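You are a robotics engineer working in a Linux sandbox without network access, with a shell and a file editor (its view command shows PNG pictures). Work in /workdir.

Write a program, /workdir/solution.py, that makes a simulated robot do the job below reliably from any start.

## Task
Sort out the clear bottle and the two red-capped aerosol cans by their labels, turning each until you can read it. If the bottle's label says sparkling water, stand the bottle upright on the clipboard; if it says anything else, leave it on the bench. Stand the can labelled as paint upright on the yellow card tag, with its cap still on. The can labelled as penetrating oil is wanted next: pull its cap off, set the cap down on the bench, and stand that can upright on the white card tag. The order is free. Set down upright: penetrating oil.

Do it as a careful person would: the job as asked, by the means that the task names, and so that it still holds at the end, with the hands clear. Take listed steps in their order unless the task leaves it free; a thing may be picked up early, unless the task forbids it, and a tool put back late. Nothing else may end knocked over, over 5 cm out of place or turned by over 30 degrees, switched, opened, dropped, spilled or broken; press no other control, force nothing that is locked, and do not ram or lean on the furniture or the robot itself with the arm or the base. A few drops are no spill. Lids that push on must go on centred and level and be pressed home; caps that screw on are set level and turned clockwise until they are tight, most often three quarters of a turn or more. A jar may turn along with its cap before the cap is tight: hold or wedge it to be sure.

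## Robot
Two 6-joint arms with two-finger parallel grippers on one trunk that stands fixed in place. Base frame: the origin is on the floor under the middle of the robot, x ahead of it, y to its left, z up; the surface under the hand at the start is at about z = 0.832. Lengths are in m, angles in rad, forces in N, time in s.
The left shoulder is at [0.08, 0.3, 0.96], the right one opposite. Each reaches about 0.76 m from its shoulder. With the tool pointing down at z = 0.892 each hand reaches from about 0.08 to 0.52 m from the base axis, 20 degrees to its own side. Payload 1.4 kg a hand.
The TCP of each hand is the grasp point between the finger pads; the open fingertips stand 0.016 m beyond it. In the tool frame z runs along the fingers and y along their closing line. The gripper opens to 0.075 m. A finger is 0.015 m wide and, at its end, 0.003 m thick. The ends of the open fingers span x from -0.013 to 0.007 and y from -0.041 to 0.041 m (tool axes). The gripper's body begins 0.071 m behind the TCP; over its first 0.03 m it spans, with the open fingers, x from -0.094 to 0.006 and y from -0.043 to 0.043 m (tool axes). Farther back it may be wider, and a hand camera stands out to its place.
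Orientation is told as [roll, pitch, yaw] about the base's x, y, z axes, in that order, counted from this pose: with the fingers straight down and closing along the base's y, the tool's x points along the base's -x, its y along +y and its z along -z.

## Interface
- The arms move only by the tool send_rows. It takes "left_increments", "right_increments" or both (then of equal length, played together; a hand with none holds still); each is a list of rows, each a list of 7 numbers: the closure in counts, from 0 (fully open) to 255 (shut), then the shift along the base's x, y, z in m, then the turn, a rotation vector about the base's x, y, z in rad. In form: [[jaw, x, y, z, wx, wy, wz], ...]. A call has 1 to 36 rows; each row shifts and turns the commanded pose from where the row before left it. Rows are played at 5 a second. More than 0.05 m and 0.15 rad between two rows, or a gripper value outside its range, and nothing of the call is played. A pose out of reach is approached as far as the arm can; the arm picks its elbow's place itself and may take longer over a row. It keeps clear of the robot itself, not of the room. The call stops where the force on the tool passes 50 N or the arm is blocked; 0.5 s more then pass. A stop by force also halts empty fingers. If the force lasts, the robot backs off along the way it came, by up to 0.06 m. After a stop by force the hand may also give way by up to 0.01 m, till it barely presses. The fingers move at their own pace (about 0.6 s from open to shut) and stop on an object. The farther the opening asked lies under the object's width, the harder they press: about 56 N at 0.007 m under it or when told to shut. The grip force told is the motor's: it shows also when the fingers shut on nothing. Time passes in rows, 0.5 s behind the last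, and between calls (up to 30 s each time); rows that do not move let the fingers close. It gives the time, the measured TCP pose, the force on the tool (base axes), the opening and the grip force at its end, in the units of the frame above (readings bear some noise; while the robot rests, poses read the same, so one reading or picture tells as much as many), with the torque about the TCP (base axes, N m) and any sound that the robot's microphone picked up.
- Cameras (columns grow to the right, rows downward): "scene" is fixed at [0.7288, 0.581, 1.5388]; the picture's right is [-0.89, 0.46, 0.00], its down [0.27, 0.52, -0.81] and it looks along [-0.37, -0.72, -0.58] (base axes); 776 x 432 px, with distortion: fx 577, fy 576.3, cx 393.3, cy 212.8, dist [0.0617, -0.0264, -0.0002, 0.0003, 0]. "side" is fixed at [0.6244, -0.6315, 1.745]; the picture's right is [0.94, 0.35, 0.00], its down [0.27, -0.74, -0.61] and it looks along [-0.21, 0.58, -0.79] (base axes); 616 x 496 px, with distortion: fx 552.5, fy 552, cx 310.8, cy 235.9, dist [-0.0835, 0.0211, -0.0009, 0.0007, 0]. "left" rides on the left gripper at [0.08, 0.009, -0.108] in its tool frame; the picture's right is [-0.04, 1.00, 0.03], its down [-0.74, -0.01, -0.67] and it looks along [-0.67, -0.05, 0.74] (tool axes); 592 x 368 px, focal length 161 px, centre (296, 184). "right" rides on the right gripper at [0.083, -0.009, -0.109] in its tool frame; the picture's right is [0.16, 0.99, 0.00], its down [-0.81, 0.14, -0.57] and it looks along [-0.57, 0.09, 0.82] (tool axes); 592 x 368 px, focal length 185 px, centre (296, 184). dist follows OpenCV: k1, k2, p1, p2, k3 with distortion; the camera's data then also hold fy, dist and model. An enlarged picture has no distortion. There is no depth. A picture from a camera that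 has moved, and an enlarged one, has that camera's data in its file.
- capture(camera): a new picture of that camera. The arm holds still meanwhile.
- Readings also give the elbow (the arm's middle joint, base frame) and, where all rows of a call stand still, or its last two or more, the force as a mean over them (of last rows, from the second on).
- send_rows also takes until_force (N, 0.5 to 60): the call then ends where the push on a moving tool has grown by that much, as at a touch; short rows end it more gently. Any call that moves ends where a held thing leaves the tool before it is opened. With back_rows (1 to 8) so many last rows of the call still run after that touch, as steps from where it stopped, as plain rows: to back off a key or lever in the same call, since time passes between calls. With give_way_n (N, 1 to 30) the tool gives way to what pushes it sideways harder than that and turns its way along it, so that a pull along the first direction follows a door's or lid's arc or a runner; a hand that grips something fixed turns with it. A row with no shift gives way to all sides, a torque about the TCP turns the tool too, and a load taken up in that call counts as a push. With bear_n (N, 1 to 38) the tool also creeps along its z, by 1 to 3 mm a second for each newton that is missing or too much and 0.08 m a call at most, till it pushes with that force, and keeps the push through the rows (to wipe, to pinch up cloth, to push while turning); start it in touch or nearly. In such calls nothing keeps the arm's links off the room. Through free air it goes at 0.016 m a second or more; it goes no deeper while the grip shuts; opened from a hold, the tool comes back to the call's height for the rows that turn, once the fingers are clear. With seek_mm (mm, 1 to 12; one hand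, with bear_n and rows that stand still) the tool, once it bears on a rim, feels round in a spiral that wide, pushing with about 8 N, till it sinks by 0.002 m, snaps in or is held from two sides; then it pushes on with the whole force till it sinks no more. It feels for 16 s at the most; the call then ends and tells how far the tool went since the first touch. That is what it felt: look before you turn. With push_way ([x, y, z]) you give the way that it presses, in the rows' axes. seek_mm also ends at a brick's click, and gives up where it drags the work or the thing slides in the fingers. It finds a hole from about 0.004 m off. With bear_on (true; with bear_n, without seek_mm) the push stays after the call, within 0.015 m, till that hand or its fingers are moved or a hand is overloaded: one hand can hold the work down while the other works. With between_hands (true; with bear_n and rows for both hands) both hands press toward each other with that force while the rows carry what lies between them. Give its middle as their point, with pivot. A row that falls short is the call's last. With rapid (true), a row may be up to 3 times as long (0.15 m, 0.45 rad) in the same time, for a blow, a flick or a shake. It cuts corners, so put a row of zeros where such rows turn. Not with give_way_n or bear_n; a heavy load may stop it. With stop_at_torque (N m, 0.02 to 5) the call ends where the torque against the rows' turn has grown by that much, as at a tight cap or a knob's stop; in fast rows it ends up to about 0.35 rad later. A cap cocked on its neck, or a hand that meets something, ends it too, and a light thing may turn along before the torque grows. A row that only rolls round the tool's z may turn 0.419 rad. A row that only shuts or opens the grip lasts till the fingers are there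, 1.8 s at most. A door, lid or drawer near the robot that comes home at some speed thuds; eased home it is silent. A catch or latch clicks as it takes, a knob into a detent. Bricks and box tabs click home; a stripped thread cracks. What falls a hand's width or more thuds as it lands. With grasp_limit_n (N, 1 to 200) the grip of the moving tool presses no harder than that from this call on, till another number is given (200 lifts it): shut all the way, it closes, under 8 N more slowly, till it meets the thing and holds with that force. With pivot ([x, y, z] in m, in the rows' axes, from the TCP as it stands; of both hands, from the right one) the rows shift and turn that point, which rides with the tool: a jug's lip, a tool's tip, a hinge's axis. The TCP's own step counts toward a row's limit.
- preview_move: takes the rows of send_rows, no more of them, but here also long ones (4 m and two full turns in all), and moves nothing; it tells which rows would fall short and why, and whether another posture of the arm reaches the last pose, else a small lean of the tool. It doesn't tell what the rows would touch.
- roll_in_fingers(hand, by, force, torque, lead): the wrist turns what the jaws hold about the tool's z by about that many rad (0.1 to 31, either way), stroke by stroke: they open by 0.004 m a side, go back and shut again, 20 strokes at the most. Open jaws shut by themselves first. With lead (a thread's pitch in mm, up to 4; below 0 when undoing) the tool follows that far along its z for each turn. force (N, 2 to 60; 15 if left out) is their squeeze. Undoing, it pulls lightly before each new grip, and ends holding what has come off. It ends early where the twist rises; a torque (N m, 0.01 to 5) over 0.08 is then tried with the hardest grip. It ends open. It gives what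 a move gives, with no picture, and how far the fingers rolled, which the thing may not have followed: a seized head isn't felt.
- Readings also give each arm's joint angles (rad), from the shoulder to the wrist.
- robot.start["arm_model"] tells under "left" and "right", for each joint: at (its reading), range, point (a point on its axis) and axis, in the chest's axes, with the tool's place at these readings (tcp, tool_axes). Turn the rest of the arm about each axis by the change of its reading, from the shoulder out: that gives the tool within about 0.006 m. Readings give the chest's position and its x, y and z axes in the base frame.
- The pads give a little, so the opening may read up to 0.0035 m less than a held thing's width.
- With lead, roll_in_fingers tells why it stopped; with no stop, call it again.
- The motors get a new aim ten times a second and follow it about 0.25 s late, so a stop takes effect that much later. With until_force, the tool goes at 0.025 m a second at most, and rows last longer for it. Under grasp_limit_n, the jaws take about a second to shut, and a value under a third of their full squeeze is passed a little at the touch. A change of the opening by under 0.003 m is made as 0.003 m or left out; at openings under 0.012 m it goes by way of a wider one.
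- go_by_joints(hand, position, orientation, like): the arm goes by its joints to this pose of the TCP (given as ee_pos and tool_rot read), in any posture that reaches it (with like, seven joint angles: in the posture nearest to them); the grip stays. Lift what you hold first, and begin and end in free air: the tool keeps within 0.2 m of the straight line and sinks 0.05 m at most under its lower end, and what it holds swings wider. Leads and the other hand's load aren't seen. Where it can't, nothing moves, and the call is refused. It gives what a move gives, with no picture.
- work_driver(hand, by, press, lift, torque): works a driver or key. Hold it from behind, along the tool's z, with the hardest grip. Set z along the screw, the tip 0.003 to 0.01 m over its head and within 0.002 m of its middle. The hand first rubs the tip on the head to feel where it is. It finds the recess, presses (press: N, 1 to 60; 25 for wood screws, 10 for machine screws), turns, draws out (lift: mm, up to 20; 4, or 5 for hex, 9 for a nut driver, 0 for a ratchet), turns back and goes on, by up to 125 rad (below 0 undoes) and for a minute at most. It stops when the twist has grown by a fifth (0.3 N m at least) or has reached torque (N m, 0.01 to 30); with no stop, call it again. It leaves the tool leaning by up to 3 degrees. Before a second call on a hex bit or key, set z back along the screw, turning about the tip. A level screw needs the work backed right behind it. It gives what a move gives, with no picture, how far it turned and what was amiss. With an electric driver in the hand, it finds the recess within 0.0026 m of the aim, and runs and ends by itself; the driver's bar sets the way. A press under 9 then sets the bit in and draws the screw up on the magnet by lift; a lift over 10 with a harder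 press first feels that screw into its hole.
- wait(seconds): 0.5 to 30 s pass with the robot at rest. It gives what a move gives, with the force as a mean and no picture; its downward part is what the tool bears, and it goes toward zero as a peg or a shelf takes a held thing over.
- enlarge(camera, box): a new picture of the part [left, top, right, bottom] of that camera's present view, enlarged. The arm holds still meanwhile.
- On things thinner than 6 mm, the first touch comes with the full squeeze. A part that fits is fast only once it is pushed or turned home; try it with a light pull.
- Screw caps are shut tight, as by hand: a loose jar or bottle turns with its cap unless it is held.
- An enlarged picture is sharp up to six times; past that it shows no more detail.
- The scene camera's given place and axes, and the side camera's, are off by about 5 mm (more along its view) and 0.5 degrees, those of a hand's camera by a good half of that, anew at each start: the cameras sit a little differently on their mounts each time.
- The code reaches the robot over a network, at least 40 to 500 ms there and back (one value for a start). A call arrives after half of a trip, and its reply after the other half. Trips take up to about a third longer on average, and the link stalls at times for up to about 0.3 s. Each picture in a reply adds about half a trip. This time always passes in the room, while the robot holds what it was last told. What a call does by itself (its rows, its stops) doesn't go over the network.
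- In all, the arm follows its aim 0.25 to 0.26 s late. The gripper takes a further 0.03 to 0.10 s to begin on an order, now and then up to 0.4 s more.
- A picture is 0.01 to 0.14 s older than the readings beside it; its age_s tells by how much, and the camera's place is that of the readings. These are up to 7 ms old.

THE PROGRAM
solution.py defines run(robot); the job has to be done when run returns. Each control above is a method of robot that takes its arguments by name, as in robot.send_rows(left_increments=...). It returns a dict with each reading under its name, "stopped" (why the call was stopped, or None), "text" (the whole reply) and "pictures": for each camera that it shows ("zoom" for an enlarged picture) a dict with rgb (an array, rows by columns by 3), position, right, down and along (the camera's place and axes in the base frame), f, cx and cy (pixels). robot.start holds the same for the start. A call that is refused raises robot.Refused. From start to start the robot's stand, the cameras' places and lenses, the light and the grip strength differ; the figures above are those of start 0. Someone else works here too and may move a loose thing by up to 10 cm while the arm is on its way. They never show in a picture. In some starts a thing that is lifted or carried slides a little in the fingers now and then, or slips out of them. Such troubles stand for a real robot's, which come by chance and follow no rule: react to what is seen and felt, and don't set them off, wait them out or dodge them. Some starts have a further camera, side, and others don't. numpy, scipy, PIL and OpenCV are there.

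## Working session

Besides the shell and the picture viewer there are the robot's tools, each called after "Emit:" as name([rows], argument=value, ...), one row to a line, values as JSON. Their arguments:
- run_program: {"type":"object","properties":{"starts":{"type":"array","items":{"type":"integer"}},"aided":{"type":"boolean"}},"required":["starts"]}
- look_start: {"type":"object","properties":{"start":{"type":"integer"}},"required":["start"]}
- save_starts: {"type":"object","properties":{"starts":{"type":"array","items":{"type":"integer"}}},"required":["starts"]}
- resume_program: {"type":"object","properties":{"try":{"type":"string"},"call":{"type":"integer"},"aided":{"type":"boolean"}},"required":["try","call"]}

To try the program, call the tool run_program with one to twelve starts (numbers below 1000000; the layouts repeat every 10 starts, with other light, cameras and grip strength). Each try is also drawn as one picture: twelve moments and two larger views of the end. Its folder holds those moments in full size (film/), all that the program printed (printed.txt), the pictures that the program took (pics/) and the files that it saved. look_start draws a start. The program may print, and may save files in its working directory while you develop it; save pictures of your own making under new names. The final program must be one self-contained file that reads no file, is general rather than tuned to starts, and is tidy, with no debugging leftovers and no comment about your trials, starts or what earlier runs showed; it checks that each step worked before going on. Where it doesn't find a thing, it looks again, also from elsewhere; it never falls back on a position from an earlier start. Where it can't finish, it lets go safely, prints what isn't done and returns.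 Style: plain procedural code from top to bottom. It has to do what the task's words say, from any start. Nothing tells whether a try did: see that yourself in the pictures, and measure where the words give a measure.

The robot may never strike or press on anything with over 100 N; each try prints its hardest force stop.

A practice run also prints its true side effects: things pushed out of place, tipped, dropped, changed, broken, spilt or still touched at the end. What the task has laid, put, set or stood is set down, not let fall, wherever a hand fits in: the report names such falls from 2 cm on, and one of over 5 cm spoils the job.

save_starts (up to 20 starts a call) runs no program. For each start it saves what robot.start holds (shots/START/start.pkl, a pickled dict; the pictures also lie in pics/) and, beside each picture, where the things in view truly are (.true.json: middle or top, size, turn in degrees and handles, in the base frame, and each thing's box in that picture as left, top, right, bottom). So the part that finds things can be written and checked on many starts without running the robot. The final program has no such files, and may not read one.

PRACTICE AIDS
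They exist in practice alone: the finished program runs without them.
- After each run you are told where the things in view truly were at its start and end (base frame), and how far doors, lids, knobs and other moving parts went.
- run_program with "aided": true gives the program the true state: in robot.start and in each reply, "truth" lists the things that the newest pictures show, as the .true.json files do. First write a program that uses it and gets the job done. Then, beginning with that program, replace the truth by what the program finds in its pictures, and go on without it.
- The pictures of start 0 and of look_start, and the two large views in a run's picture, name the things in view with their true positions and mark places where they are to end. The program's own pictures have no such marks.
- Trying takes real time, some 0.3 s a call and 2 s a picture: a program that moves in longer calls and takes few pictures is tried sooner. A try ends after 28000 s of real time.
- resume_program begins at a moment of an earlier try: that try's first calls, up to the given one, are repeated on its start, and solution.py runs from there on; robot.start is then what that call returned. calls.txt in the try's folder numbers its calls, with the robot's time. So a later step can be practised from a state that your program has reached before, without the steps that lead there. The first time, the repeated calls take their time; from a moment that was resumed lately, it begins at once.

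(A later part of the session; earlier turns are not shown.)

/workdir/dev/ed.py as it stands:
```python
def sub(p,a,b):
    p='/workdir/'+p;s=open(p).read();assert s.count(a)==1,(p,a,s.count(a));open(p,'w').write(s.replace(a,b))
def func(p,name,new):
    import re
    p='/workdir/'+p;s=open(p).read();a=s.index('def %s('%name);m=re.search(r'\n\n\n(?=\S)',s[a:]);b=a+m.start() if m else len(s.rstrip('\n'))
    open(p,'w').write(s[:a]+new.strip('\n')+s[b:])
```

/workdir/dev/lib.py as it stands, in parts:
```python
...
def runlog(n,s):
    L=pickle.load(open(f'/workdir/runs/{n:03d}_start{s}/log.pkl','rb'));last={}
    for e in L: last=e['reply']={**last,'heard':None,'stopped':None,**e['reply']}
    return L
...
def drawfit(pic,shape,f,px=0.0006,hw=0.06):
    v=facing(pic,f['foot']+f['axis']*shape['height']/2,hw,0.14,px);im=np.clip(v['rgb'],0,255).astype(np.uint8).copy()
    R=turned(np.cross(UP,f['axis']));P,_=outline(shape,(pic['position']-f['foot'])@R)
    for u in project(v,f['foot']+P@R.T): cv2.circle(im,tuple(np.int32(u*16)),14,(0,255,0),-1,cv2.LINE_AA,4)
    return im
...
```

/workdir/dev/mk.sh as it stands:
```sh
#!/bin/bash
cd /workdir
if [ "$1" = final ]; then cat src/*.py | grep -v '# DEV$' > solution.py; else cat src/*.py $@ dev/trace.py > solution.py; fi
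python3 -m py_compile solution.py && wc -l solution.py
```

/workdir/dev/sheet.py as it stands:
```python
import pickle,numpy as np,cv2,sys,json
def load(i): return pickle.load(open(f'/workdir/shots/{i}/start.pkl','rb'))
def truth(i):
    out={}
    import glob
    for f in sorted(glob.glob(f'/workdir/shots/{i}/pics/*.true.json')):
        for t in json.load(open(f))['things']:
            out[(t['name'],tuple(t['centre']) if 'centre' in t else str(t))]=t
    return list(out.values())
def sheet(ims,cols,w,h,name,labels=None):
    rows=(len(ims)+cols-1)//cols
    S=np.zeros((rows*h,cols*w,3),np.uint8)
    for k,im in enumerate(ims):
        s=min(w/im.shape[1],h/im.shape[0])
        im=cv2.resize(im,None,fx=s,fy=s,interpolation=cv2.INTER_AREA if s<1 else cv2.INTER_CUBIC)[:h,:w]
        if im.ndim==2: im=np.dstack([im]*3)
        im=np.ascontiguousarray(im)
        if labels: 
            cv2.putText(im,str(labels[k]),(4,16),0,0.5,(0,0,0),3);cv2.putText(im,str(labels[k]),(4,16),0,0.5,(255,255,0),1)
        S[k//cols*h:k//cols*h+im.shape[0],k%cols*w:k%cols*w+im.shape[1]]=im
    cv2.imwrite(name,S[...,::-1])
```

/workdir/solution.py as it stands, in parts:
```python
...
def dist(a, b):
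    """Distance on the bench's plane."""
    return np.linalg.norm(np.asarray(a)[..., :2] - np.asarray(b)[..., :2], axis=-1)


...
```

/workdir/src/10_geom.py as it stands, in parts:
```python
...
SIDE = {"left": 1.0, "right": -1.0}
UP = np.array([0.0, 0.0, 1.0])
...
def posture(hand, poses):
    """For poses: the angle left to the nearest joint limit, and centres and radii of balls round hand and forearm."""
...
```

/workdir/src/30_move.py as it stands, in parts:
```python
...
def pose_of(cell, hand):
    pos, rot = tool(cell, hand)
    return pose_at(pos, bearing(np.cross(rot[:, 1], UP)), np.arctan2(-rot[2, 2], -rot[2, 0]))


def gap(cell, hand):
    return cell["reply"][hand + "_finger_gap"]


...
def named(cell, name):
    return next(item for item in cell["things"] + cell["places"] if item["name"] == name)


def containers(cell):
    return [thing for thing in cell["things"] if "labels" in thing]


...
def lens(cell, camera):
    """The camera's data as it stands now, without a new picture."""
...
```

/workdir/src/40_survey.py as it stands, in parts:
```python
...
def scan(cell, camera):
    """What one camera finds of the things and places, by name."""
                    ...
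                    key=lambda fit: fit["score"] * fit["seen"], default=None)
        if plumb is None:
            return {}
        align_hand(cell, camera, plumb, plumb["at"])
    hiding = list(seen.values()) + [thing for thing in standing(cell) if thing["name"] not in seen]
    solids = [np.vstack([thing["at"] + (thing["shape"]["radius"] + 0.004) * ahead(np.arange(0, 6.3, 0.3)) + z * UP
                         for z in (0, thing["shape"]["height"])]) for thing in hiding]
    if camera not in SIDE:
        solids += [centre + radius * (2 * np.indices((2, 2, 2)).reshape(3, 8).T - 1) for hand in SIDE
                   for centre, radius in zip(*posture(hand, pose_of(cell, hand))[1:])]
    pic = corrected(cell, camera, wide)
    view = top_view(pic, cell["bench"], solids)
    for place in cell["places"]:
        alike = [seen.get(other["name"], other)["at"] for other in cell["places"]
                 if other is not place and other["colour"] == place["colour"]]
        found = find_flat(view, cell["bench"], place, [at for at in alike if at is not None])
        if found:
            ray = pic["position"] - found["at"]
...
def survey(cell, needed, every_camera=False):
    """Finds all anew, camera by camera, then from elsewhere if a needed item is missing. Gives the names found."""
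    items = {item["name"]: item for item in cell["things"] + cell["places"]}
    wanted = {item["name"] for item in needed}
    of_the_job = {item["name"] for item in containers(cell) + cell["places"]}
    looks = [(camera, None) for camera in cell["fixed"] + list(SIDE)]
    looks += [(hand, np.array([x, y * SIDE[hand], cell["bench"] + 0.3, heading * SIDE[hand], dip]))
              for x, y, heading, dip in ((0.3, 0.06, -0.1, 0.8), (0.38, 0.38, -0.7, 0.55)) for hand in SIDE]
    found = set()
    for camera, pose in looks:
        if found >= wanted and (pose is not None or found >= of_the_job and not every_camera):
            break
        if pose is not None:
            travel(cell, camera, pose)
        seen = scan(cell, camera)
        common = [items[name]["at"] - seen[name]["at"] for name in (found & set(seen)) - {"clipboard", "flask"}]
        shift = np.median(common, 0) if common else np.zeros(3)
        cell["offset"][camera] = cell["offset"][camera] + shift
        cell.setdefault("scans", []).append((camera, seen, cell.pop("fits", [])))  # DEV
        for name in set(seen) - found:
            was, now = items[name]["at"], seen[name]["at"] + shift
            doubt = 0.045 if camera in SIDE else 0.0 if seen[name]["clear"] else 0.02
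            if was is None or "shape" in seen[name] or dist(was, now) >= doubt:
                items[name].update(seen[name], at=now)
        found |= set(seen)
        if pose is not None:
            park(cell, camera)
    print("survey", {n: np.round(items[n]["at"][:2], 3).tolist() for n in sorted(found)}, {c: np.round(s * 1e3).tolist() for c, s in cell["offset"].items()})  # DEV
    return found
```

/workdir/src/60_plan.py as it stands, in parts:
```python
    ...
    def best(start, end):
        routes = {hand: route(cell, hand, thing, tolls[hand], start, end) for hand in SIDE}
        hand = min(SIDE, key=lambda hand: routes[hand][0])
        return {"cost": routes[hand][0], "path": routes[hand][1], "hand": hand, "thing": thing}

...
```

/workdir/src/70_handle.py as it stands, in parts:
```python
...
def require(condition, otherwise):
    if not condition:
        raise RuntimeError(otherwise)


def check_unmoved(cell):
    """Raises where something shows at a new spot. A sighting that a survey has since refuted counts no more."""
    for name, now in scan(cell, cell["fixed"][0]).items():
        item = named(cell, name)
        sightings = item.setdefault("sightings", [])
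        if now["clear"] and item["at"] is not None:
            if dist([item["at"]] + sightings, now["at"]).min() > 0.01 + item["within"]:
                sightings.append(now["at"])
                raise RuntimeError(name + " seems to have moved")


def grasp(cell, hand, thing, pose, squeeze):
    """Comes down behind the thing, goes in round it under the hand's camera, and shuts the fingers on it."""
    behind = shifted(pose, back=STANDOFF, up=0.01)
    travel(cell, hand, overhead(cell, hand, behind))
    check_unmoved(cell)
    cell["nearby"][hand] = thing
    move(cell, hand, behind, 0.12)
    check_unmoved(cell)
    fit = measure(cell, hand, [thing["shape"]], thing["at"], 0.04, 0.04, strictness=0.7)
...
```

Emit:
run_program(starts=[80,83,84,86,88], aided=true)

```text
start 80: the program ran to its end; ended at 436 s after 373 calls; force stops 0; side effects: none; picture: runs/017_start80/film.png
truly, at the start (base frame, m): water bottle middle [0.52, 0.176, 0.938], turned -7.0 degrees; clipboard middle [0.483, -0.344, 0.841], turned 66.0 degrees; spray can middle [0.524, 0.061, 0.921], turned -169.0 degrees; bundle tag middle [0.618, -0.116, 0.832], turned 84.0 degrees; penetrating oil can middle [0.451, -0.095, 0.912], turned 6.0 degrees; bundle tag middle [0.403, 0.038, 0.832], turned 84.0 degrees; thin straight rod middle [0.593, 0.346, 0.835], turned 5.0 degrees; thin straight rod inner bend middle [0.601, 0.249, 0.835], turned to -0.0 degrees (shut 0.0, open 50.0); thin straight rod middle bend middle [0.602, 0.237, 0.835], turned to 0.0 degrees (shut 0.0, open 50.0); thin straight rod outer bend middle [0.603, 0.225, 0.835], turned to 0.0 degrees (shut 0.0, open 50.0); lid middle [0.52, 0.176, 1.042], turned -7.0 degrees; lid middle [0.451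, -0.095, 0.984], turned 6.0 degrees; vacuum flask middle [0.299, -0.529, 0.958], turned -131.0 degrees; rusty thin straight rod middle [0.654, 0.294, 0.835], turned -6.0 degrees; rusty thin straight rod inner bend middle [0.644, 0.198, 0.835], turned to -0.0 degrees (shut 0.0, open 50.0); rusty thin straight rod middle bend middle [0.642, 0.186, 0.835], turned to -0.0 degrees (shut 0.0, open 50.0)
truly, at the end (base frame, m): water bottle middle [0.49, -0.349, 0.942], turned -22.0 degrees; clipboard middle [0.483, -0.344, 0.841], turned 66.0 degrees; spray can middle [0.622, -0.12, 0.922], turned 172.0 degrees; bundle tag middle [0.618, -0.116, 0.832], turned 84.0 degrees; penetrating oil can middle [0.405, 0.042, 0.913], turned 7.0 degrees; bundle tag middle [0.403, 0.039, 0.832], turned 84.0 degrees; flask cup middle [0.299, -0.529, 1.064], turned -131.0 degrees; lid middle [0.49, -0.349, 1.046], turned -22.0 degrees; vacuum flask middle [0.299, -0.529, 0.958], turned -131.0 degrees; lid middle [0.512, 0.18, 0.854], turned 33.0 degrees; lid middle [0.622, -0.12, 1.005], turned 172.0 degrees
truly, parts that move: thin straight rod inner bend turns from 0 (shut) to 50 (open) degrees: -0 at the start, -0 to -0 on the way, -0 at the end; thin straight rod middle bend turns from 0 (shut) to 50 (open) degrees: 0 at the start, 0 to 0 on the way, 0 at the end; thin straight rod outer bend turns from 0 (shut) to 50 (open) degrees: 0 at the start, 0 to 0 on the way, 0 at the end; rusty thin straight rod inner bend turns from 0 (shut) to 50 (open) degrees: -0 at the start, -0 to -0 on the way, -0 at the end; rusty thin straight rod middle bend turns from 0 (shut) to 50 (open) degrees: -0 at the start, -0 to -0 on the way, -0 at the end; rusty thin straight rod leg turns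 from 0 (shut) to 50 (open) degrees: -0 at the start, -0 to -0 on the way, -0 at the end; thin straight rod leg turns from 0 (shut) to 50 (open) degrees: 0 at the start, 0 to 0 on the way, 0 at the end; thin straight rod leg turns from 0 (shut) to 50 (open) degrees: 0 at the start, 0 to 0 on the way, 0 at the end
Only a test: stale the bottle [ 1. 85.  0.]
Only a test: stale white tag [42. 47.  0.]

start 83: the program ran to its end; ended at 495 s after 373 calls; force stops 0; side effects: none; picture: runs/017_start83/film.png
truly, at the start (base frame, m): water bottle middle [0.487, -0.087, 0.933], turned 14.0 degrees; clipboard middle [0.557, -0.308, 0.837], turned 86.0 degrees; spray can middle [0.575, 0.108, 0.916], turned -160.0 degrees; bundle tag middle [0.677, -0.039, 0.827], turned 92.0 degrees; penetrating oil can middle [0.517, 0.249, 0.908], turned -7.0 degrees; bundle tag middle [0.442, 0.081, 0.827], turned 92.0 degrees; lid middle [0.517, 0.249, 0.98], turned -7.0 degrees; thin straight rod outer bend middle [0.565, 0.256, 0.83], turned to 0.0 degrees (shut 0.0, open 50.0); thin straight rod middle bend middle [0.568, 0.268, 0.83], turned to 0.0 degrees (shut 0.0, open 50.0); thin straight rod inner bend middle [0.571, 0.279, 0.83], turned to 0.0 degrees (shut 0.0, open 50.0); lid middle [0.487, -0.087, 1.037], turned 14.0 degrees; thin straight rod leg middle [0.545, 0.161, 0.83], turned to 0.0 degrees (shut 0.0, open 50.0); thin straight rod middle [0.592, 0.374, 0.83], turned -12.0 degrees; vacuum flask middle [0.565, -0.557, 0.953], turned 1.0 degrees; lid middle [0.575, 0.108, 1.0], turned -160.0 degrees; flask cup middle [0.565, -0.557, 1.059], turned 1.0 degrees
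truly, at the end (base frame, m): water bottle middle [0.552, -0.306, 0.938], turned 15.0 degrees; clipboard middle [0.557, -0.308, 0.837], turned 86.0 degrees; spray can middle [0.676, -0.038, 0.917], turned -159.0 degrees; bundle tag middle [0.677, -0.039, 0.827], turned 93.0 degrees; penetrating oil can middle [0.438, 0.079, 0.909], turned -25.0 degrees; bundle tag middle [0.442, 0.081, 0.827], turned 92.0 degrees; lid middle [0.552, -0.306, 1.041], turned 15.0 degrees; lid middle [0.508, 0.251, 0.85], turned 25.0 degrees; thin straight rod leg middle [0.545, 0.161, 0.83], turned to 0.0 degrees (shut 0.0, open 50.0); thin straight rod outer bend middle [0.565, 0.256, 0.83], turned to 0.0 degrees (shut 0.0, open 50.0); thin straight rod middle bend middle [0.568, 0.268, 0.83], turned to 0.0 degrees (shut 0.0, open 50.0); thin straight rod inner bend middle [0.571, 0.279, 0.83], turned to 0.0 degrees (shut 0.0, open 50.0); flask cup middle [0.565, -0.557, 1.059], turned 1.0 degrees
truly, parts that move: thin straight rod outer bend turns from 0 (shut) to 50 (open) degrees: 0 at the start, 0 to 0 on the way, 0 at the end; thin straight rod middle bend turns from 0 (shut) to 50 (open) degrees: 0 at the start, 0 to 0 on the way, 0 at the end; thin straight rod inner bend turns from 0 (shut) to 50 (open) degrees: 0 at the start, 0 to 0 on the way, 0 at the end; thin straight rod leg turns from 0 (shut) to 50 (open) degrees: 0 at the start, 0 to 0 on the way, 0 at the end; thin straight rod leg turns from 0 (shut) to 50 (open) degrees: 0 at the start, 0 to 0 on the way, 0 at the end; rusty thin straight rod leg turns from 0 (shut) to 50 (open) degrees: -0 at the start, -0 to -0 on the way, -0 at the end; thin straight rod leg turns from 0 (shut) to 50 (open) degrees: 0 at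 the start, 0 to 0 on the way, 0 at the end; rusty thin straight rod outer bend turns from 0 (shut) to 50 (open) degrees: -0 at the start, -0 to -0 on the way, -0 at the end
Only a test: stale the bottle [-60.  15.   0.]
Trouble: the bottle seems to have moved
Only a test: stale yellow tag [ 49. -69.   0.]
Trouble: yellow tag seems to have moved
Only a test: stale the other can [-12.  26.   0.]
Trouble: the other can seems to have moved

start 84: the program ran to its end; ended at 444 s after 413 calls; force stops 0; side effects: none; picture: runs/017_start84/film.png
truly, at the start (base frame, m): water bottle middle [0.52, 0.322, 0.934], turned 9.0 degrees; clipboard middle [0.544, -0.244, 0.836], turned 77.0 degrees; spray can middle [0.525, 0.16, 0.917], turned 172.0 degrees; bundle tag middle [0.662, -0.002, 0.828], turned 94.0 degrees; penetrating oil can middle [0.5, -0.053, 0.908], turned -2.0 degrees; bundle tag middle [0.424, 0.114, 0.828], turned 94.0 degrees; lid middle [0.52, 0.322, 1.037], turned 9.0 degrees; thin straight rod outer bend middle [0.571, 0.35, 0.83], turned to 0.0 degrees (shut 0.0, open 50.0); thin straight rod middle bend middle [0.569, 0.362, 0.83], turned to -0.0 degrees (shut 0.0, open 50.0); thin straight rod inner bend middle [0.568, 0.374, 0.83], turned to -0.0 degrees (shut 0.0, open 50.0); lid middle [0.525, 0.16, 1.0], turned 172.0 degrees; lid middle [0.5, -0.053, 0.98], turned -2.0 degrees; thin straight rod leg middle [0.585, 0.254, 0.83], turned to 0.0 degrees (shut 0.0, open 50.0); rusty thin straight rod middle bend middle [0.604, 0.328, 0.83], turned to -0.0 degrees (shut 0.0, open 50.0); rusty thin straight rod inner bend middle [0.602, 0.34, 0.83], turned to -0.0 degrees (shut 0.0, open 50.0); rusty thin straight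 rod outer bend middle [0.605, 0.316, 0.83], turned to -0.0 degrees (shut 0.0, open 50.0)
truly, at the end (base frame, m): water bottle middle [0.549, -0.246, 0.938], turned -32.0 degrees; clipboard middle [0.544, -0.244, 0.836], turned 77.0 degrees; spray can middle [0.67, -0.005, 0.918], turned 143.0 degrees; bundle tag middle [0.662, -0.002, 0.828], turned 94.0 degrees; penetrating oil can middle [0.423, 0.115, 0.909], turned -18.0 degrees; bundle tag middle [0.425, 0.114, 0.828], turned 94.0 degrees; lid middle [0.549, -0.246, 1.041], turned -32.0 degrees; lid middle [0.504, 0.318, 0.85], turned 43.0 degrees
truly, parts that move: thin straight rod outer bend turns from 0 (shut) to 50 (open) degrees: 0 at the start, 0 to 0 on the way, 0 at the end; thin straight rod middle bend turns from 0 (shut) to 50 (open) degrees: -0 at the start, -0 to -0 on the way, -0 at the end; thin straight rod inner bend turns from 0 (shut) to 50 (open) degrees: -0 at the start, -0 to -0 on the way, -0 at the end; thin straight rod leg turns from 0 (shut) to 50 (open) degrees: 0 at the start, 0 to 0 on the way, 0 at the end; rusty thin straight rod middle bend turns from 0 (shut) to 50 (open) degrees: -0 at the start, -0 to -0 on the way, -0 at the end; rusty thin straight rod inner bend turns from 0 (shut) to 50 (open) degrees: -0 at the start, -0 to -0 on the way, -0 at the end; rusty thin straight rod outer bend turns from 0 (shut) to 50 (open) degrees: -0 at the start, -0 to -0 on the way, -0 at the end; rusty thin straight rod leg turns from 0 (shut) to 50 (open) degrees: -0 at the start, -0 to -0 on the way, -0 at the end
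Only a test: stale one can [ 49. -69.   0.]
Trouble: one can seems to have moved
Only a test: stale white tag [-12.  26.   0.]
Trouble: white tag seems to have moved
Only a test: stale the bottle [15. 72.  0.]
Trouble: the bottle seems to have moved

start 86: the program ran to its end; ended at 435 s after 414 calls; force stops 0; side effects: none; picture: runs/017_start86/film.png
truly, at the start (base frame, m): water bottle middle [0.484, 0.292, 0.948], turned 20.0 degrees; clipboard middle [0.549, -0.243, 0.851], turned 105.0 degrees; spray can middle [0.514, 0.17, 0.931], turned -180.0 degrees; bundle tag middle [0.654, 0.017, 0.842], turned 96.0 degrees; penetrating oil can middle [0.481, -0.037, 0.922], turned -8.0 degrees; bundle tag middle [0.412, 0.123, 0.842], turned 96.0 degrees; lid middle [0.484, 0.292, 1.052], turned 20.0 degrees; lid middle [0.514, 0.17, 1.014], turned -180.0 degrees; thin straight rod middle [0.57, 0.428, 0.845], turned 6.0 degrees; lid middle [0.481, -0.037, 0.994], turned -8.0 degrees; thin straight rod leg middle [0.592, 0.211, 0.845], turned to 0.0 degrees (shut 0.0, open 50.0); vacuum flask middle [0.317, 0.591, 0.968], turned -6.0 degrees; rusty thin straight rod middle [0.605, 0.425, 0.845], turned 6.0 degrees; rusty thin straight rod leg middle [0.627, 0.209, 0.845], turned to -0.0 degrees (shut 0.0, open 50.0); flask cup middle [0.317, 0.591, 1.074], turned -6.0 degrees; thin straight rod middle [0.641, 0.423, 0.845], turned 6.0 degrees
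truly, at the end (base frame, m): water bottle middle [0.561, -0.243, 0.952], turned 1.0 degrees; clipboard middle [0.549, -0.243, 0.851], turned 105.0 degrees; spray can middle [0.659, 0.01, 0.932], turned 123.0 degrees; bundle tag middle [0.654, 0.017, 0.842], turned 96.0 degrees; penetrating oil can middle [0.41, 0.124, 0.923], turned -8.0 degrees; bundle tag middle [0.413, 0.123, 0.842], turned 96.0 degrees; lid middle [0.561, -0.243, 1.056], turned 1.0 degrees; flask cup middle [0.317, 0.591, 1.074], turned -6.0 degrees; lid middle [0.474, 0.295, 0.864], turned 47.0 degrees; vacuum flask middle [0.317, 0.591, 0.968], turned -6.0 degrees; thin straight rod outer bend middle [0.582, 0.308, 0.845], turned to 0.0 degrees (shut 0.0, open 50.0); thin straight rod middle bend middle [0.581, 0.319, 0.845], turned to 0.0 degrees (shut 0.0, open 50.0); thin straight rod inner bend middle [0.58, 0.331, 0.845], turned to 0.0 degrees (shut 0.0, open 50.0)
truly, parts that move: thin straight rod leg turns from 0 (shut) to 50 (open) degrees: 0 at the start, 0 to 0 on the way, 0 at the end; rusty thin straight rod leg turns from 0 (shut) to 50 (open) degrees: -0 at the start, -0 to -0 on the way, -0 at the end; thin straight rod outer bend turns from 0 (shut) to 50 (open) degrees: 0 at the start, 0 to 0 on the way, 0 at the end; thin straight rod middle bend turns from 0 (shut) to 50 (open) degrees: 0 at the start, 0 to 0 on the way, 0 at the end; thin straight rod inner bend turns from 0 (shut) to 50 (open) degrees: 0 at the start, 0 to 0 on the way, 0 at the end; thin straight rod leg turns from 0 (shut) to 50 (open) degrees: 0 at the start, 0 to 0 on the way, 0 at the end; thin straight rod leg turns from 0 (shut) to 50 (open) degrees: 0 at the start, 0 to 0 on the way, 0 at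 the end; rusty thin straight rod outer bend turns from 0 (shut) to 50 (open) degrees: -0 at the start, -0 to -0 on the way, -0 at the end
Only a test: stale one can [60. 50.  0.]
Trouble: one can seems to have moved
Only a test: stale white tag [ 60. -33.   0.]
Trouble: white tag seems to have moved
Only a test: stale the bottle [-29.  11.   0.]
Trouble: the bottle seems to have moved

start 88: the program ran to its end; ended at 414 s after 303 calls; force stops 0; side effects: none; picture: runs/017_start88/film.png
truly, at the start (base frame, m): water bottle middle [0.533, 0.205, 0.934], turned 22.0 degrees; clipboard middle [0.57, -0.204, 0.836], turned 100.0 degrees; spray can middle [0.505, 0.017, 0.917], turned -174.0 degrees; bundle tag middle [0.671, 0.075, 0.828], turned 95.0 degrees; penetrating oil can middle [0.507, 0.365, 0.908], turned 25.0 degrees; bundle tag middle [0.43, 0.183, 0.828], turned 95.0 degrees; lid middle [0.507, 0.365, 0.98], turned 25.0 degrees; lid middle [0.533, 0.205, 1.038], turned 22.0 degrees; thin straight rod inner bend middle [0.585, 0.379, 0.831], turned to -0.0 degrees (shut 0.0, open 50.0); thin straight rod middle bend middle [0.588, 0.367, 0.831], turned to 0.0 degrees (shut 0.0, open 50.0); thin straight rod outer bend middle [0.591, 0.356, 0.831], turned to 0.0 degrees (shut 0.0, open 50.0); thin straight rod middle [0.559, 0.472, 0.831], turned 15.0 degrees; thin straight rod leg middle [0.617, 0.262, 0.831], turned to 0.0 degrees (shut 0.0, open 50.0); rusty thin straight rod outer bend middle [0.637, 0.363, 0.831], turned to -0.0 degrees (shut 0.0, open 50.0); rusty thin straight rod leg middle [0.646, 0.266, 0.831], turned to -0.0 degrees (shut 0.0, open 50.0); lid middle [0.505, 0.017, 1.0], turned -174.0 degrees
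truly, at the end (base frame, m): water bottle middle [0.558, -0.182, 0.938], turned 2.0 degrees; clipboard middle [0.57, -0.204, 0.836], turned 100.0 degrees; spray can middle [0.675, 0.069, 0.918], turned -174.0 degrees; bundle tag middle [0.675, 0.073, 0.828], turned 95.0 degrees; penetrating oil can middle [0.425, 0.178, 0.909], turned -45.0 degrees; bundle tag middle [0.43, 0.182, 0.828], turned 94.0 degrees; lid middle [0.558, -0.182, 1.041], turned 2.0 degrees; lid middle [0.499, 0.367, 0.85], turned 30.0 degrees
truly, parts that move: thin straight rod inner bend turns from 0 (shut) to 50 (open) degrees: -0 at the start, -0 to -0 on the way, -0 at the end; thin straight rod middle bend turns from 0 (shut) to 50 (open) degrees: 0 at the start, 0 to 0 on the way, 0 at the end; thin straight rod outer bend turns from 0 (shut) to 50 (open) degrees: 0 at the start, 0 to 0 on the way, 0 at the end; thin straight rod leg turns from 0 (shut) to 50 (open) degrees: 0 at the start, 0 to 0 on the way, 0 at the end; rusty thin straight rod outer bend turns from 0 (shut) to 50 (open) degrees: -0 at the start, -0 to -0 on the way, -0 at the end; rusty thin straight rod leg turns from 0 (shut) to 50 (open) degrees: -0 at the start, -0 to -0 on the way, -0 at the end; thin straight rod leg turns from 0 (shut) to 50 (open) degrees: 0 at the start, 0 to 0 on the way, 0 at the end; thin straight rod leg turns from 0 (shut) to 50 (open) degrees: 0 at the start, 0 to 0 on the way, 0 at the end
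Only a test: stale one can [ 49. -69.   0.]
Trouble: one can seems to have moved
Only a test: stale clipboard [-12.  26.   0.]
```

```bash
cd /workdir; grep -c "NO SIDE" runs/017_*/trace.txt; awk '/stale the bottle/{f=1} f{print; n++} n>34{exit}' runs/017_start80/trace.txt | grep -v 'enlarge' | sed 's/np.float64//g' | cut -c1-130; echo ...; awk '/stale white tag/{f=1} f{print; n++} n>30{exit}' runs/017_start80/trace.txt | grep -v 'enlarge' | sed 's/np.float64//g'| cut -c1-130; cd dev; python3 nm.py 17 80 83 84 86 88
```

```text
runs/017_start80/trace.txt:1
runs/017_start83/trace.txt:0
runs/017_start84/trace.txt:0
runs/017_start86/trace.txt:0
runs/017_start88/trace.txt:1
Only a test: stale the bottle [ 1. 85.  0.]
carry one can left 5 [[523.0, 70.0, -40.0], [580.0, -20.0, -60.0], [615.0, -110.0, -60.0]]
  #58 t97 l d210,-142,36 p452,126,325.4 r-39,16.2,-0.4 L0.0 F-4,2,-4 g74.9 travel<grasp   
  #59 capture scene check_unmoved<grasp<carry<stand_in_places
fit scene [(0.198, (0.66), 1.0, 1.0)] [-0.  2. -3.] [-0.   0.5]
fit scene [(0.175, (0.71), 1.0, 1.0)] [-0.  0.  1.] [ 0.1 -0.5]
fit scene [(0.216, (0.26), 0.52, 1.0)] [  8. -33. -19.] [-0.3 -0.3]
fit scene [(0.216, (0.23), 0.77, 1.0)] [-6. -1.  1.] [0.4 0. ]
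fit scene [(0.216, (0.26), 0.57, 1.0)] [-14.  -5.  52.] [-0.8 -0. ]
fit scene [(0.216, (0.37), 0.76, 1.0)] [ -2. -14.  11.] [ 0.5 -0.7]
fit scene [(0.265, (0.41), 0.0, 0.53)] [ 10. -25. -30.] [ 0.  -0.6]
flat clipboard [ 0.488 -0.338] score 1.02 edges 0.78 least 44.3 shown 0.71
flat clipboard [ 0.444 -0.319] score 0.57 edges 0.49 least 7.9 shown 0.80
flat clipboard [ 0.516 -0.332] score 0.48 edges 0.19 least 13.3 shown 0.72
flat white tag [0.399 0.047] score 0.42 edges 0.82 least 22.0 shown 0.59
flat yellow tag [ 0.615 -0.109] score 1.18 edges 0.73 least 28.0 shown 1.00
  #67 t103 l d6,-2,-198 p461,121,134.9 r-40,14.3,0.2 L0.0 F0,1,3 g74.9 grasp<carry   
  #68 capture scene check_unmoved<grasp<carry<stand_in_places
fit scene [(0.198, (0.68), 1.0, 1.0)] [-0.  1. -2.] [-0.1  0.4]
fit scene [(0.175, (0.71), 1.0, 1.0)] [0. 0. 1.] [ 0.1 -0.6]
fit scene [(0.216, (0.26), 0.52, 1.0)] [  8. -33. -19.] [-0.3 -0.2]
fit scene [(0.216, (0.23), 0.77, 1.0)] [-6.  0.  0.] [ 0.3 -0.1]
fit scene [(0.216, (0.25), 0.57, 1.0)] [-14.  -3.  49.] [-0.7  0. ]
...
Only a test: stale white tag [42. 47.  0.]
carry the other can left 3 [[450.0, -88.0, -60.0], [440.0, 20.0, -60.0], [441.0, 92.0, -60.0]]
  #190 t243 l d166,-281,46 p404,-8,322.4 r-59,16.3,-0.5 L0.0 F-4,2,-2 g74.9 travel<grasp   
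  #191 capture scene check_unmoved<grasp<carry<stand_in_places
fit scene [(0.198, (0.66), 1.0, 1.0)] [-0.  1. -0.] [ 0.2 -0.5]
fit scene [(0.175, (0.71), 1.0, 1.0)] [-0.  0.  1.] [ 0.1 -0.6]
fit scene [(0.216, (0.4), 0.4, 1.0)] [ 0.  1. -4.] [-0.3  0.5]
fit scene [(0.265, (0.41), 0.0, 0.53)] [ 10. -25. -30.] [ 0.  -0.5]
flat clipboard [ 0.488 -0.338] score 0.75 edges 0.78 least 42.7 shown 0.65
flat clipboard [ 0.525 -0.394] score 0.34 edges 0.63 least 23.1 shown 0.43
flat clipboard [ 0.452 -0.321] score 0.33 edges 0.39 least 9.2 shown 0.74
flat white tag [0.399 0.047] score 0.42 edges 0.83 least 22.2 shown 0.59
flat yellow tag [ 0.615 -0.109] score 0.40 edges 0.73 least 13.0 shown 0.58
  #196 t248 l d4,-6,-208 p410,-18,123.3 r-60,14.6,0.8 L0.0 F-0,-0,3 g74.9 grasp<carry   
  #197 capture scene check_unmoved<grasp<carry<stand_in_places
fit scene [(0.198, (0.67), 1.0, 1.0)] [-0.  1. -0.] [ 0.2 -0.5]
fit scene [(0.175, (0.7), 1.0, 1.0)] [-0.  0.  1.] [ 0.1 -0.5]
fit scene [(0.216, (0.41), 0.39, 1.0)] [ 0.  1. -4.] [-0.3  0.5]
fit scene [(0.265, (0.41), 0.0, 0.53)] [ 10. -25. -29.] [-0.  -0.5]
flat clipboard [ 0.488 -0.338] score 0.74 edges 0.78 least 42.4 shown 0.65
flat clipboard [ 0.523 -0.395] score 0.34 edges 0.60 least 19.2 shown 0.43
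flat clipboard [ 0.452 -0.322] score 0.33 edges 0.39 least 8.4 shown 0.74
flat white tag [0.399 0.047] score 0.34 edges 0.85 least 11.8 shown 0.45
80 79 B grasp/carry d4 t0>3; 81 B grasp/carry d3 t3>1
83 
84 170 O let_go/carry d9 t0>0; 170 cap let_go/carry d9 t0>0; 259 B set_jaws/let_go d11 t5>1
86 
88 
```

```bash
cd /workdir/dev; cat > cu.py <<'E'
# how often is a container unseen by the scene camera in check_unmoved, and was it then behind an arm?
from lib import *
import collections
C=collections.Counter()
for n,s in [(16,s) for s in range(70,80)]+[(17,s) for s in(83,84,86,88)]+[(15,s) for s in(63,66,67)]:
    L={e['n']:e for e in runlog(n,s)};lines=open(f'../runs/{n:03d}_start{s}/trace.txt').read().splitlines();out=[];lastseen={}
    for k,l in enumerate(lines):
        if 'capture scene' in l:
            e=L[int(l.split()[0][1:])];cell=dict(e['cell'],reply=e['reply']);best=collections.defaultdict(float)
            for m in lines[k+1:]:
                if m.startswith('fit scene'):
                    for h,sc,col,seen in eval(m[10:m.index(')]')+2]): best[round(h,3)]=max(best[round(h,3)],sc)
                elif 'enlarge' not in m: break
            for t in containers(cell):
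                if t['at'] is None: continue
                ok=best[round(t['shape']['height'],3)]>=t['shape']['sure']
                if 'check_unmoved' not in l: lastseen[t['name']]=ok;continue
                if not lastseen.get(t['name']): C['not seen in survey']+=1;continue
                eye=e['cam']['position'];pts=t['at']+np.array([[.02],[.1],[.18]])*UP
                line=np.linspace(pts,eye,40).reshape(-1,3)
                room=min((np.linalg.norm(line[:,None]-c,axis=-1)-r).min() for h in SIDE for _,c,r in [posture(h,pose_of(cell,h))])
                hid=room<.03
                C[(t['name']=='the bottle',bool(hid),bool(ok))]+=1
                if not ok: out.append((e['n'],t['name'][-3:],round(room*1e3),best[round(t['shape']['height'],3)].__float__()))
    print(s,out)
print(C)
E
python3 cu.py
```

```text
70 [(272, 'can', -25, 0.27)]
71 [(222, 'can', -6, 0.37), (228, 'can', -6, 0.37)]
72 []
73 [(231, 'can', -32, 0.26), (238, 'can', -32, 0.27)]
74 []
75 []
76 [(119, 'tle', -28, 0.27), (362, 'can', -20, 0.27), (381, 'can', -25, 0.25), (388, 'can', -25, 0.24)]
77 []
78 [(239, 'can', -7, 0.33)]
79 [(271, 'can', -9, 0.25), (277, 'can', -20, 0.16)]
83 []
84 [(344, 'can', 7, 0.38), (349, 'can', -8, 0.31)]
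86 [(334, 'can', -18, 0.26), (353, 'can', -25, 0.25), (360, 'can', -25, 0.26)]
88 []
63 [(238, 'can', -9, 0.41), (244, 'can', -29, 0.14), (300, 'can', -11, 0.33), (306, 'can', -26, 0.15)]
66 [(318, 'can', -29, 0.23), (325, 'can', -29, 0.23), (385, 'can', -28, 0.22), (392, 'can', -28, 0.24)]
67 [(165, 'can', -10, 0.16), (227, 'can', -34, 0.32), (246, 'can', -19, 0.22), (253, 'can', -19, 0.21), (291, 'can', -32, 0.21), (310, 'can', -18, 0.24), (317, 'can', -18, 0.24)]
Counter({(False, False, True): 338, (True, False, True): 195, (False, True, True): 43, (False, True, False): 31, (True, True, True): 10, (True, True, False): 1})
```

```bash
cd /workdir/dev; python3 - <<'E'
from ed import *
sub('src/30_move.py','''def gap(cell, hand):''','''def arm_balls(cell):
    """Centres and radii of the balls round both arms as they stand."""
    return [np.concatenate(part) for part in zip(*(posture(hand, pose_of(cell, hand))[1:] for hand in SIDE))]


def gap(cell, hand):''')
sub('src/40_survey.py','''        solids += [centre + radius * (2 * np.indices((2, 2, 2)).reshape(3, 8).T - 1) for hand in SIDE
                   for centre, radius in zip(*posture(hand, pose_of(cell, hand))[1:])]''','''        cube = 2 * np.indices((2, 2, 2)).reshape(3, 8).T - 1
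        solids += [centre + radius * cube for centre, radius in zip(*arm_balls(cell))]''')
sub('src/40_survey.py','''items[name].update(seen[name], at=now)''','''items[name].update(seen[name], at=now, camera=camera)''')
func('src/70_handle.py','check_unmoved','''
def check_unmoved(cell):
    """Raises where something shows at a new spot or is gone from plain view, but only once for the same sight."""
    camera = cell["fixed"][0]
    seen = scan(cell, camera)
    for name, now in seen.items():
        item = named(cell, name)
        sightings = item.setdefault("sightings", [])
        if now["clear"] and item["at"] is not None:
            if dist([item["at"]] + sightings, now["at"]).min() > 0.01 + item["within"]:
                sightings.append(now["at"])
                raise RuntimeError(name + " seems to have moved")
    (centres, radii), eye = arm_balls(cell), lens(cell, camera)["position"]
    for thing in containers(cell):
        if thing["name"] not in seen and thing["camera"] == camera and not thing.get("missed"):
            sight = np.linspace(thing["at"] + np.outer([0.02, 0.1, 0.18], UP), eye, 40)
            thing["missed"] = np.min(np.linalg.norm(sight[..., None, :] - centres, axis=-1) - radii) > 0.03
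            require(not thing["missed"], thing["name"] + " is no longer seen where it was")
''')
E
cd ..; dev/mk.sh final; awk 'length>120{print FILENAME": "FNR": "length}' solution.py; grep -nE 'DEV|HOOK|truth|pickle|open\(' solution.py; python3 -m pyflakes solution.py 2>&1 | head; python3 -m pycodestyle --max-line-length=120 solution.py 2>&1 | head -5; python3 - <<'E'
import ast,re
s=open('/workdir/solution.py').read();t=ast.parse(s)
names=[n.name for n in t.body if isinstance(n,ast.FunctionDef)]+[x.id for n in t.body if isinstance(n,ast.Assign) for tg in n.targets for x in ast.walk(tg) if isinstance(x,ast.Name)]
print('unused',[n for n in names if len(re.findall(r'\b'+n+r'\b',s))<2])
for f in ast.walk(t):
    if isinstance(f,ast.FunctionDef):
        st={x.id for x in ast.walk(f) if isinstance(x,ast.Name) and isinstance(x.ctx,ast.Store)}|{a.arg for a in f.args.args};ld={x.id for x in ast.walk(f) if isinstance(x,ast.Name) and isinstance(x.ctx,ast.Load)}
        if st-ld-{'_'}: print(f.name,st-ld-{'_'})
for m in re.finditer(r'(\n+)# -----',s): print(len(m[1]),end=' ')
E
grep -n 'print(' solution.py
```

```text
1355 solution.py
python3.13: No module named pyflakes
python3.13: No module named pycodestyle
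unused ['run']
3 2 3 4 3 3 3 3 1266:            print("Only one can's label could be read; the other can is taken for", can["label"])
1328:            print("Trouble:", trouble)
1333:                print("Trouble in letting go:", trouble)
1340:        print("Not done: the containers and their places weren't all found, so nothing is sorted.")
1343:        print("Not done: the labels couldn't be read, so nothing is sorted.")
1346:        print("No side of the bottle reads sparkling water, so it stays on the bench.")
1349:        print("Not done: the oil can's cap isn't off.")
1351:        print("Not done: the cap isn't seen set down on the bench.")
1353:        print("Not done: not every container is seen standing in its place.")
1355:            print("Not done: the", thing["label"], "isn't on the", place["name"])
```

```bash
cd /workdir; python3 - <<'E'
import glob
for k,f in enumerate(sorted(glob.glob('src/*.py'))):
    s=open(f).read().strip('\n')+'\n';open(f,'w').write(('\n\n' if k else '')+s)
E
dev/mk.sh final; cp solution.py dev/final_v1.py; md5sum solution.py
```

```text
1355 solution.py
4beac78c022d9ed1aa9520f7edb6b036  solution.py
```

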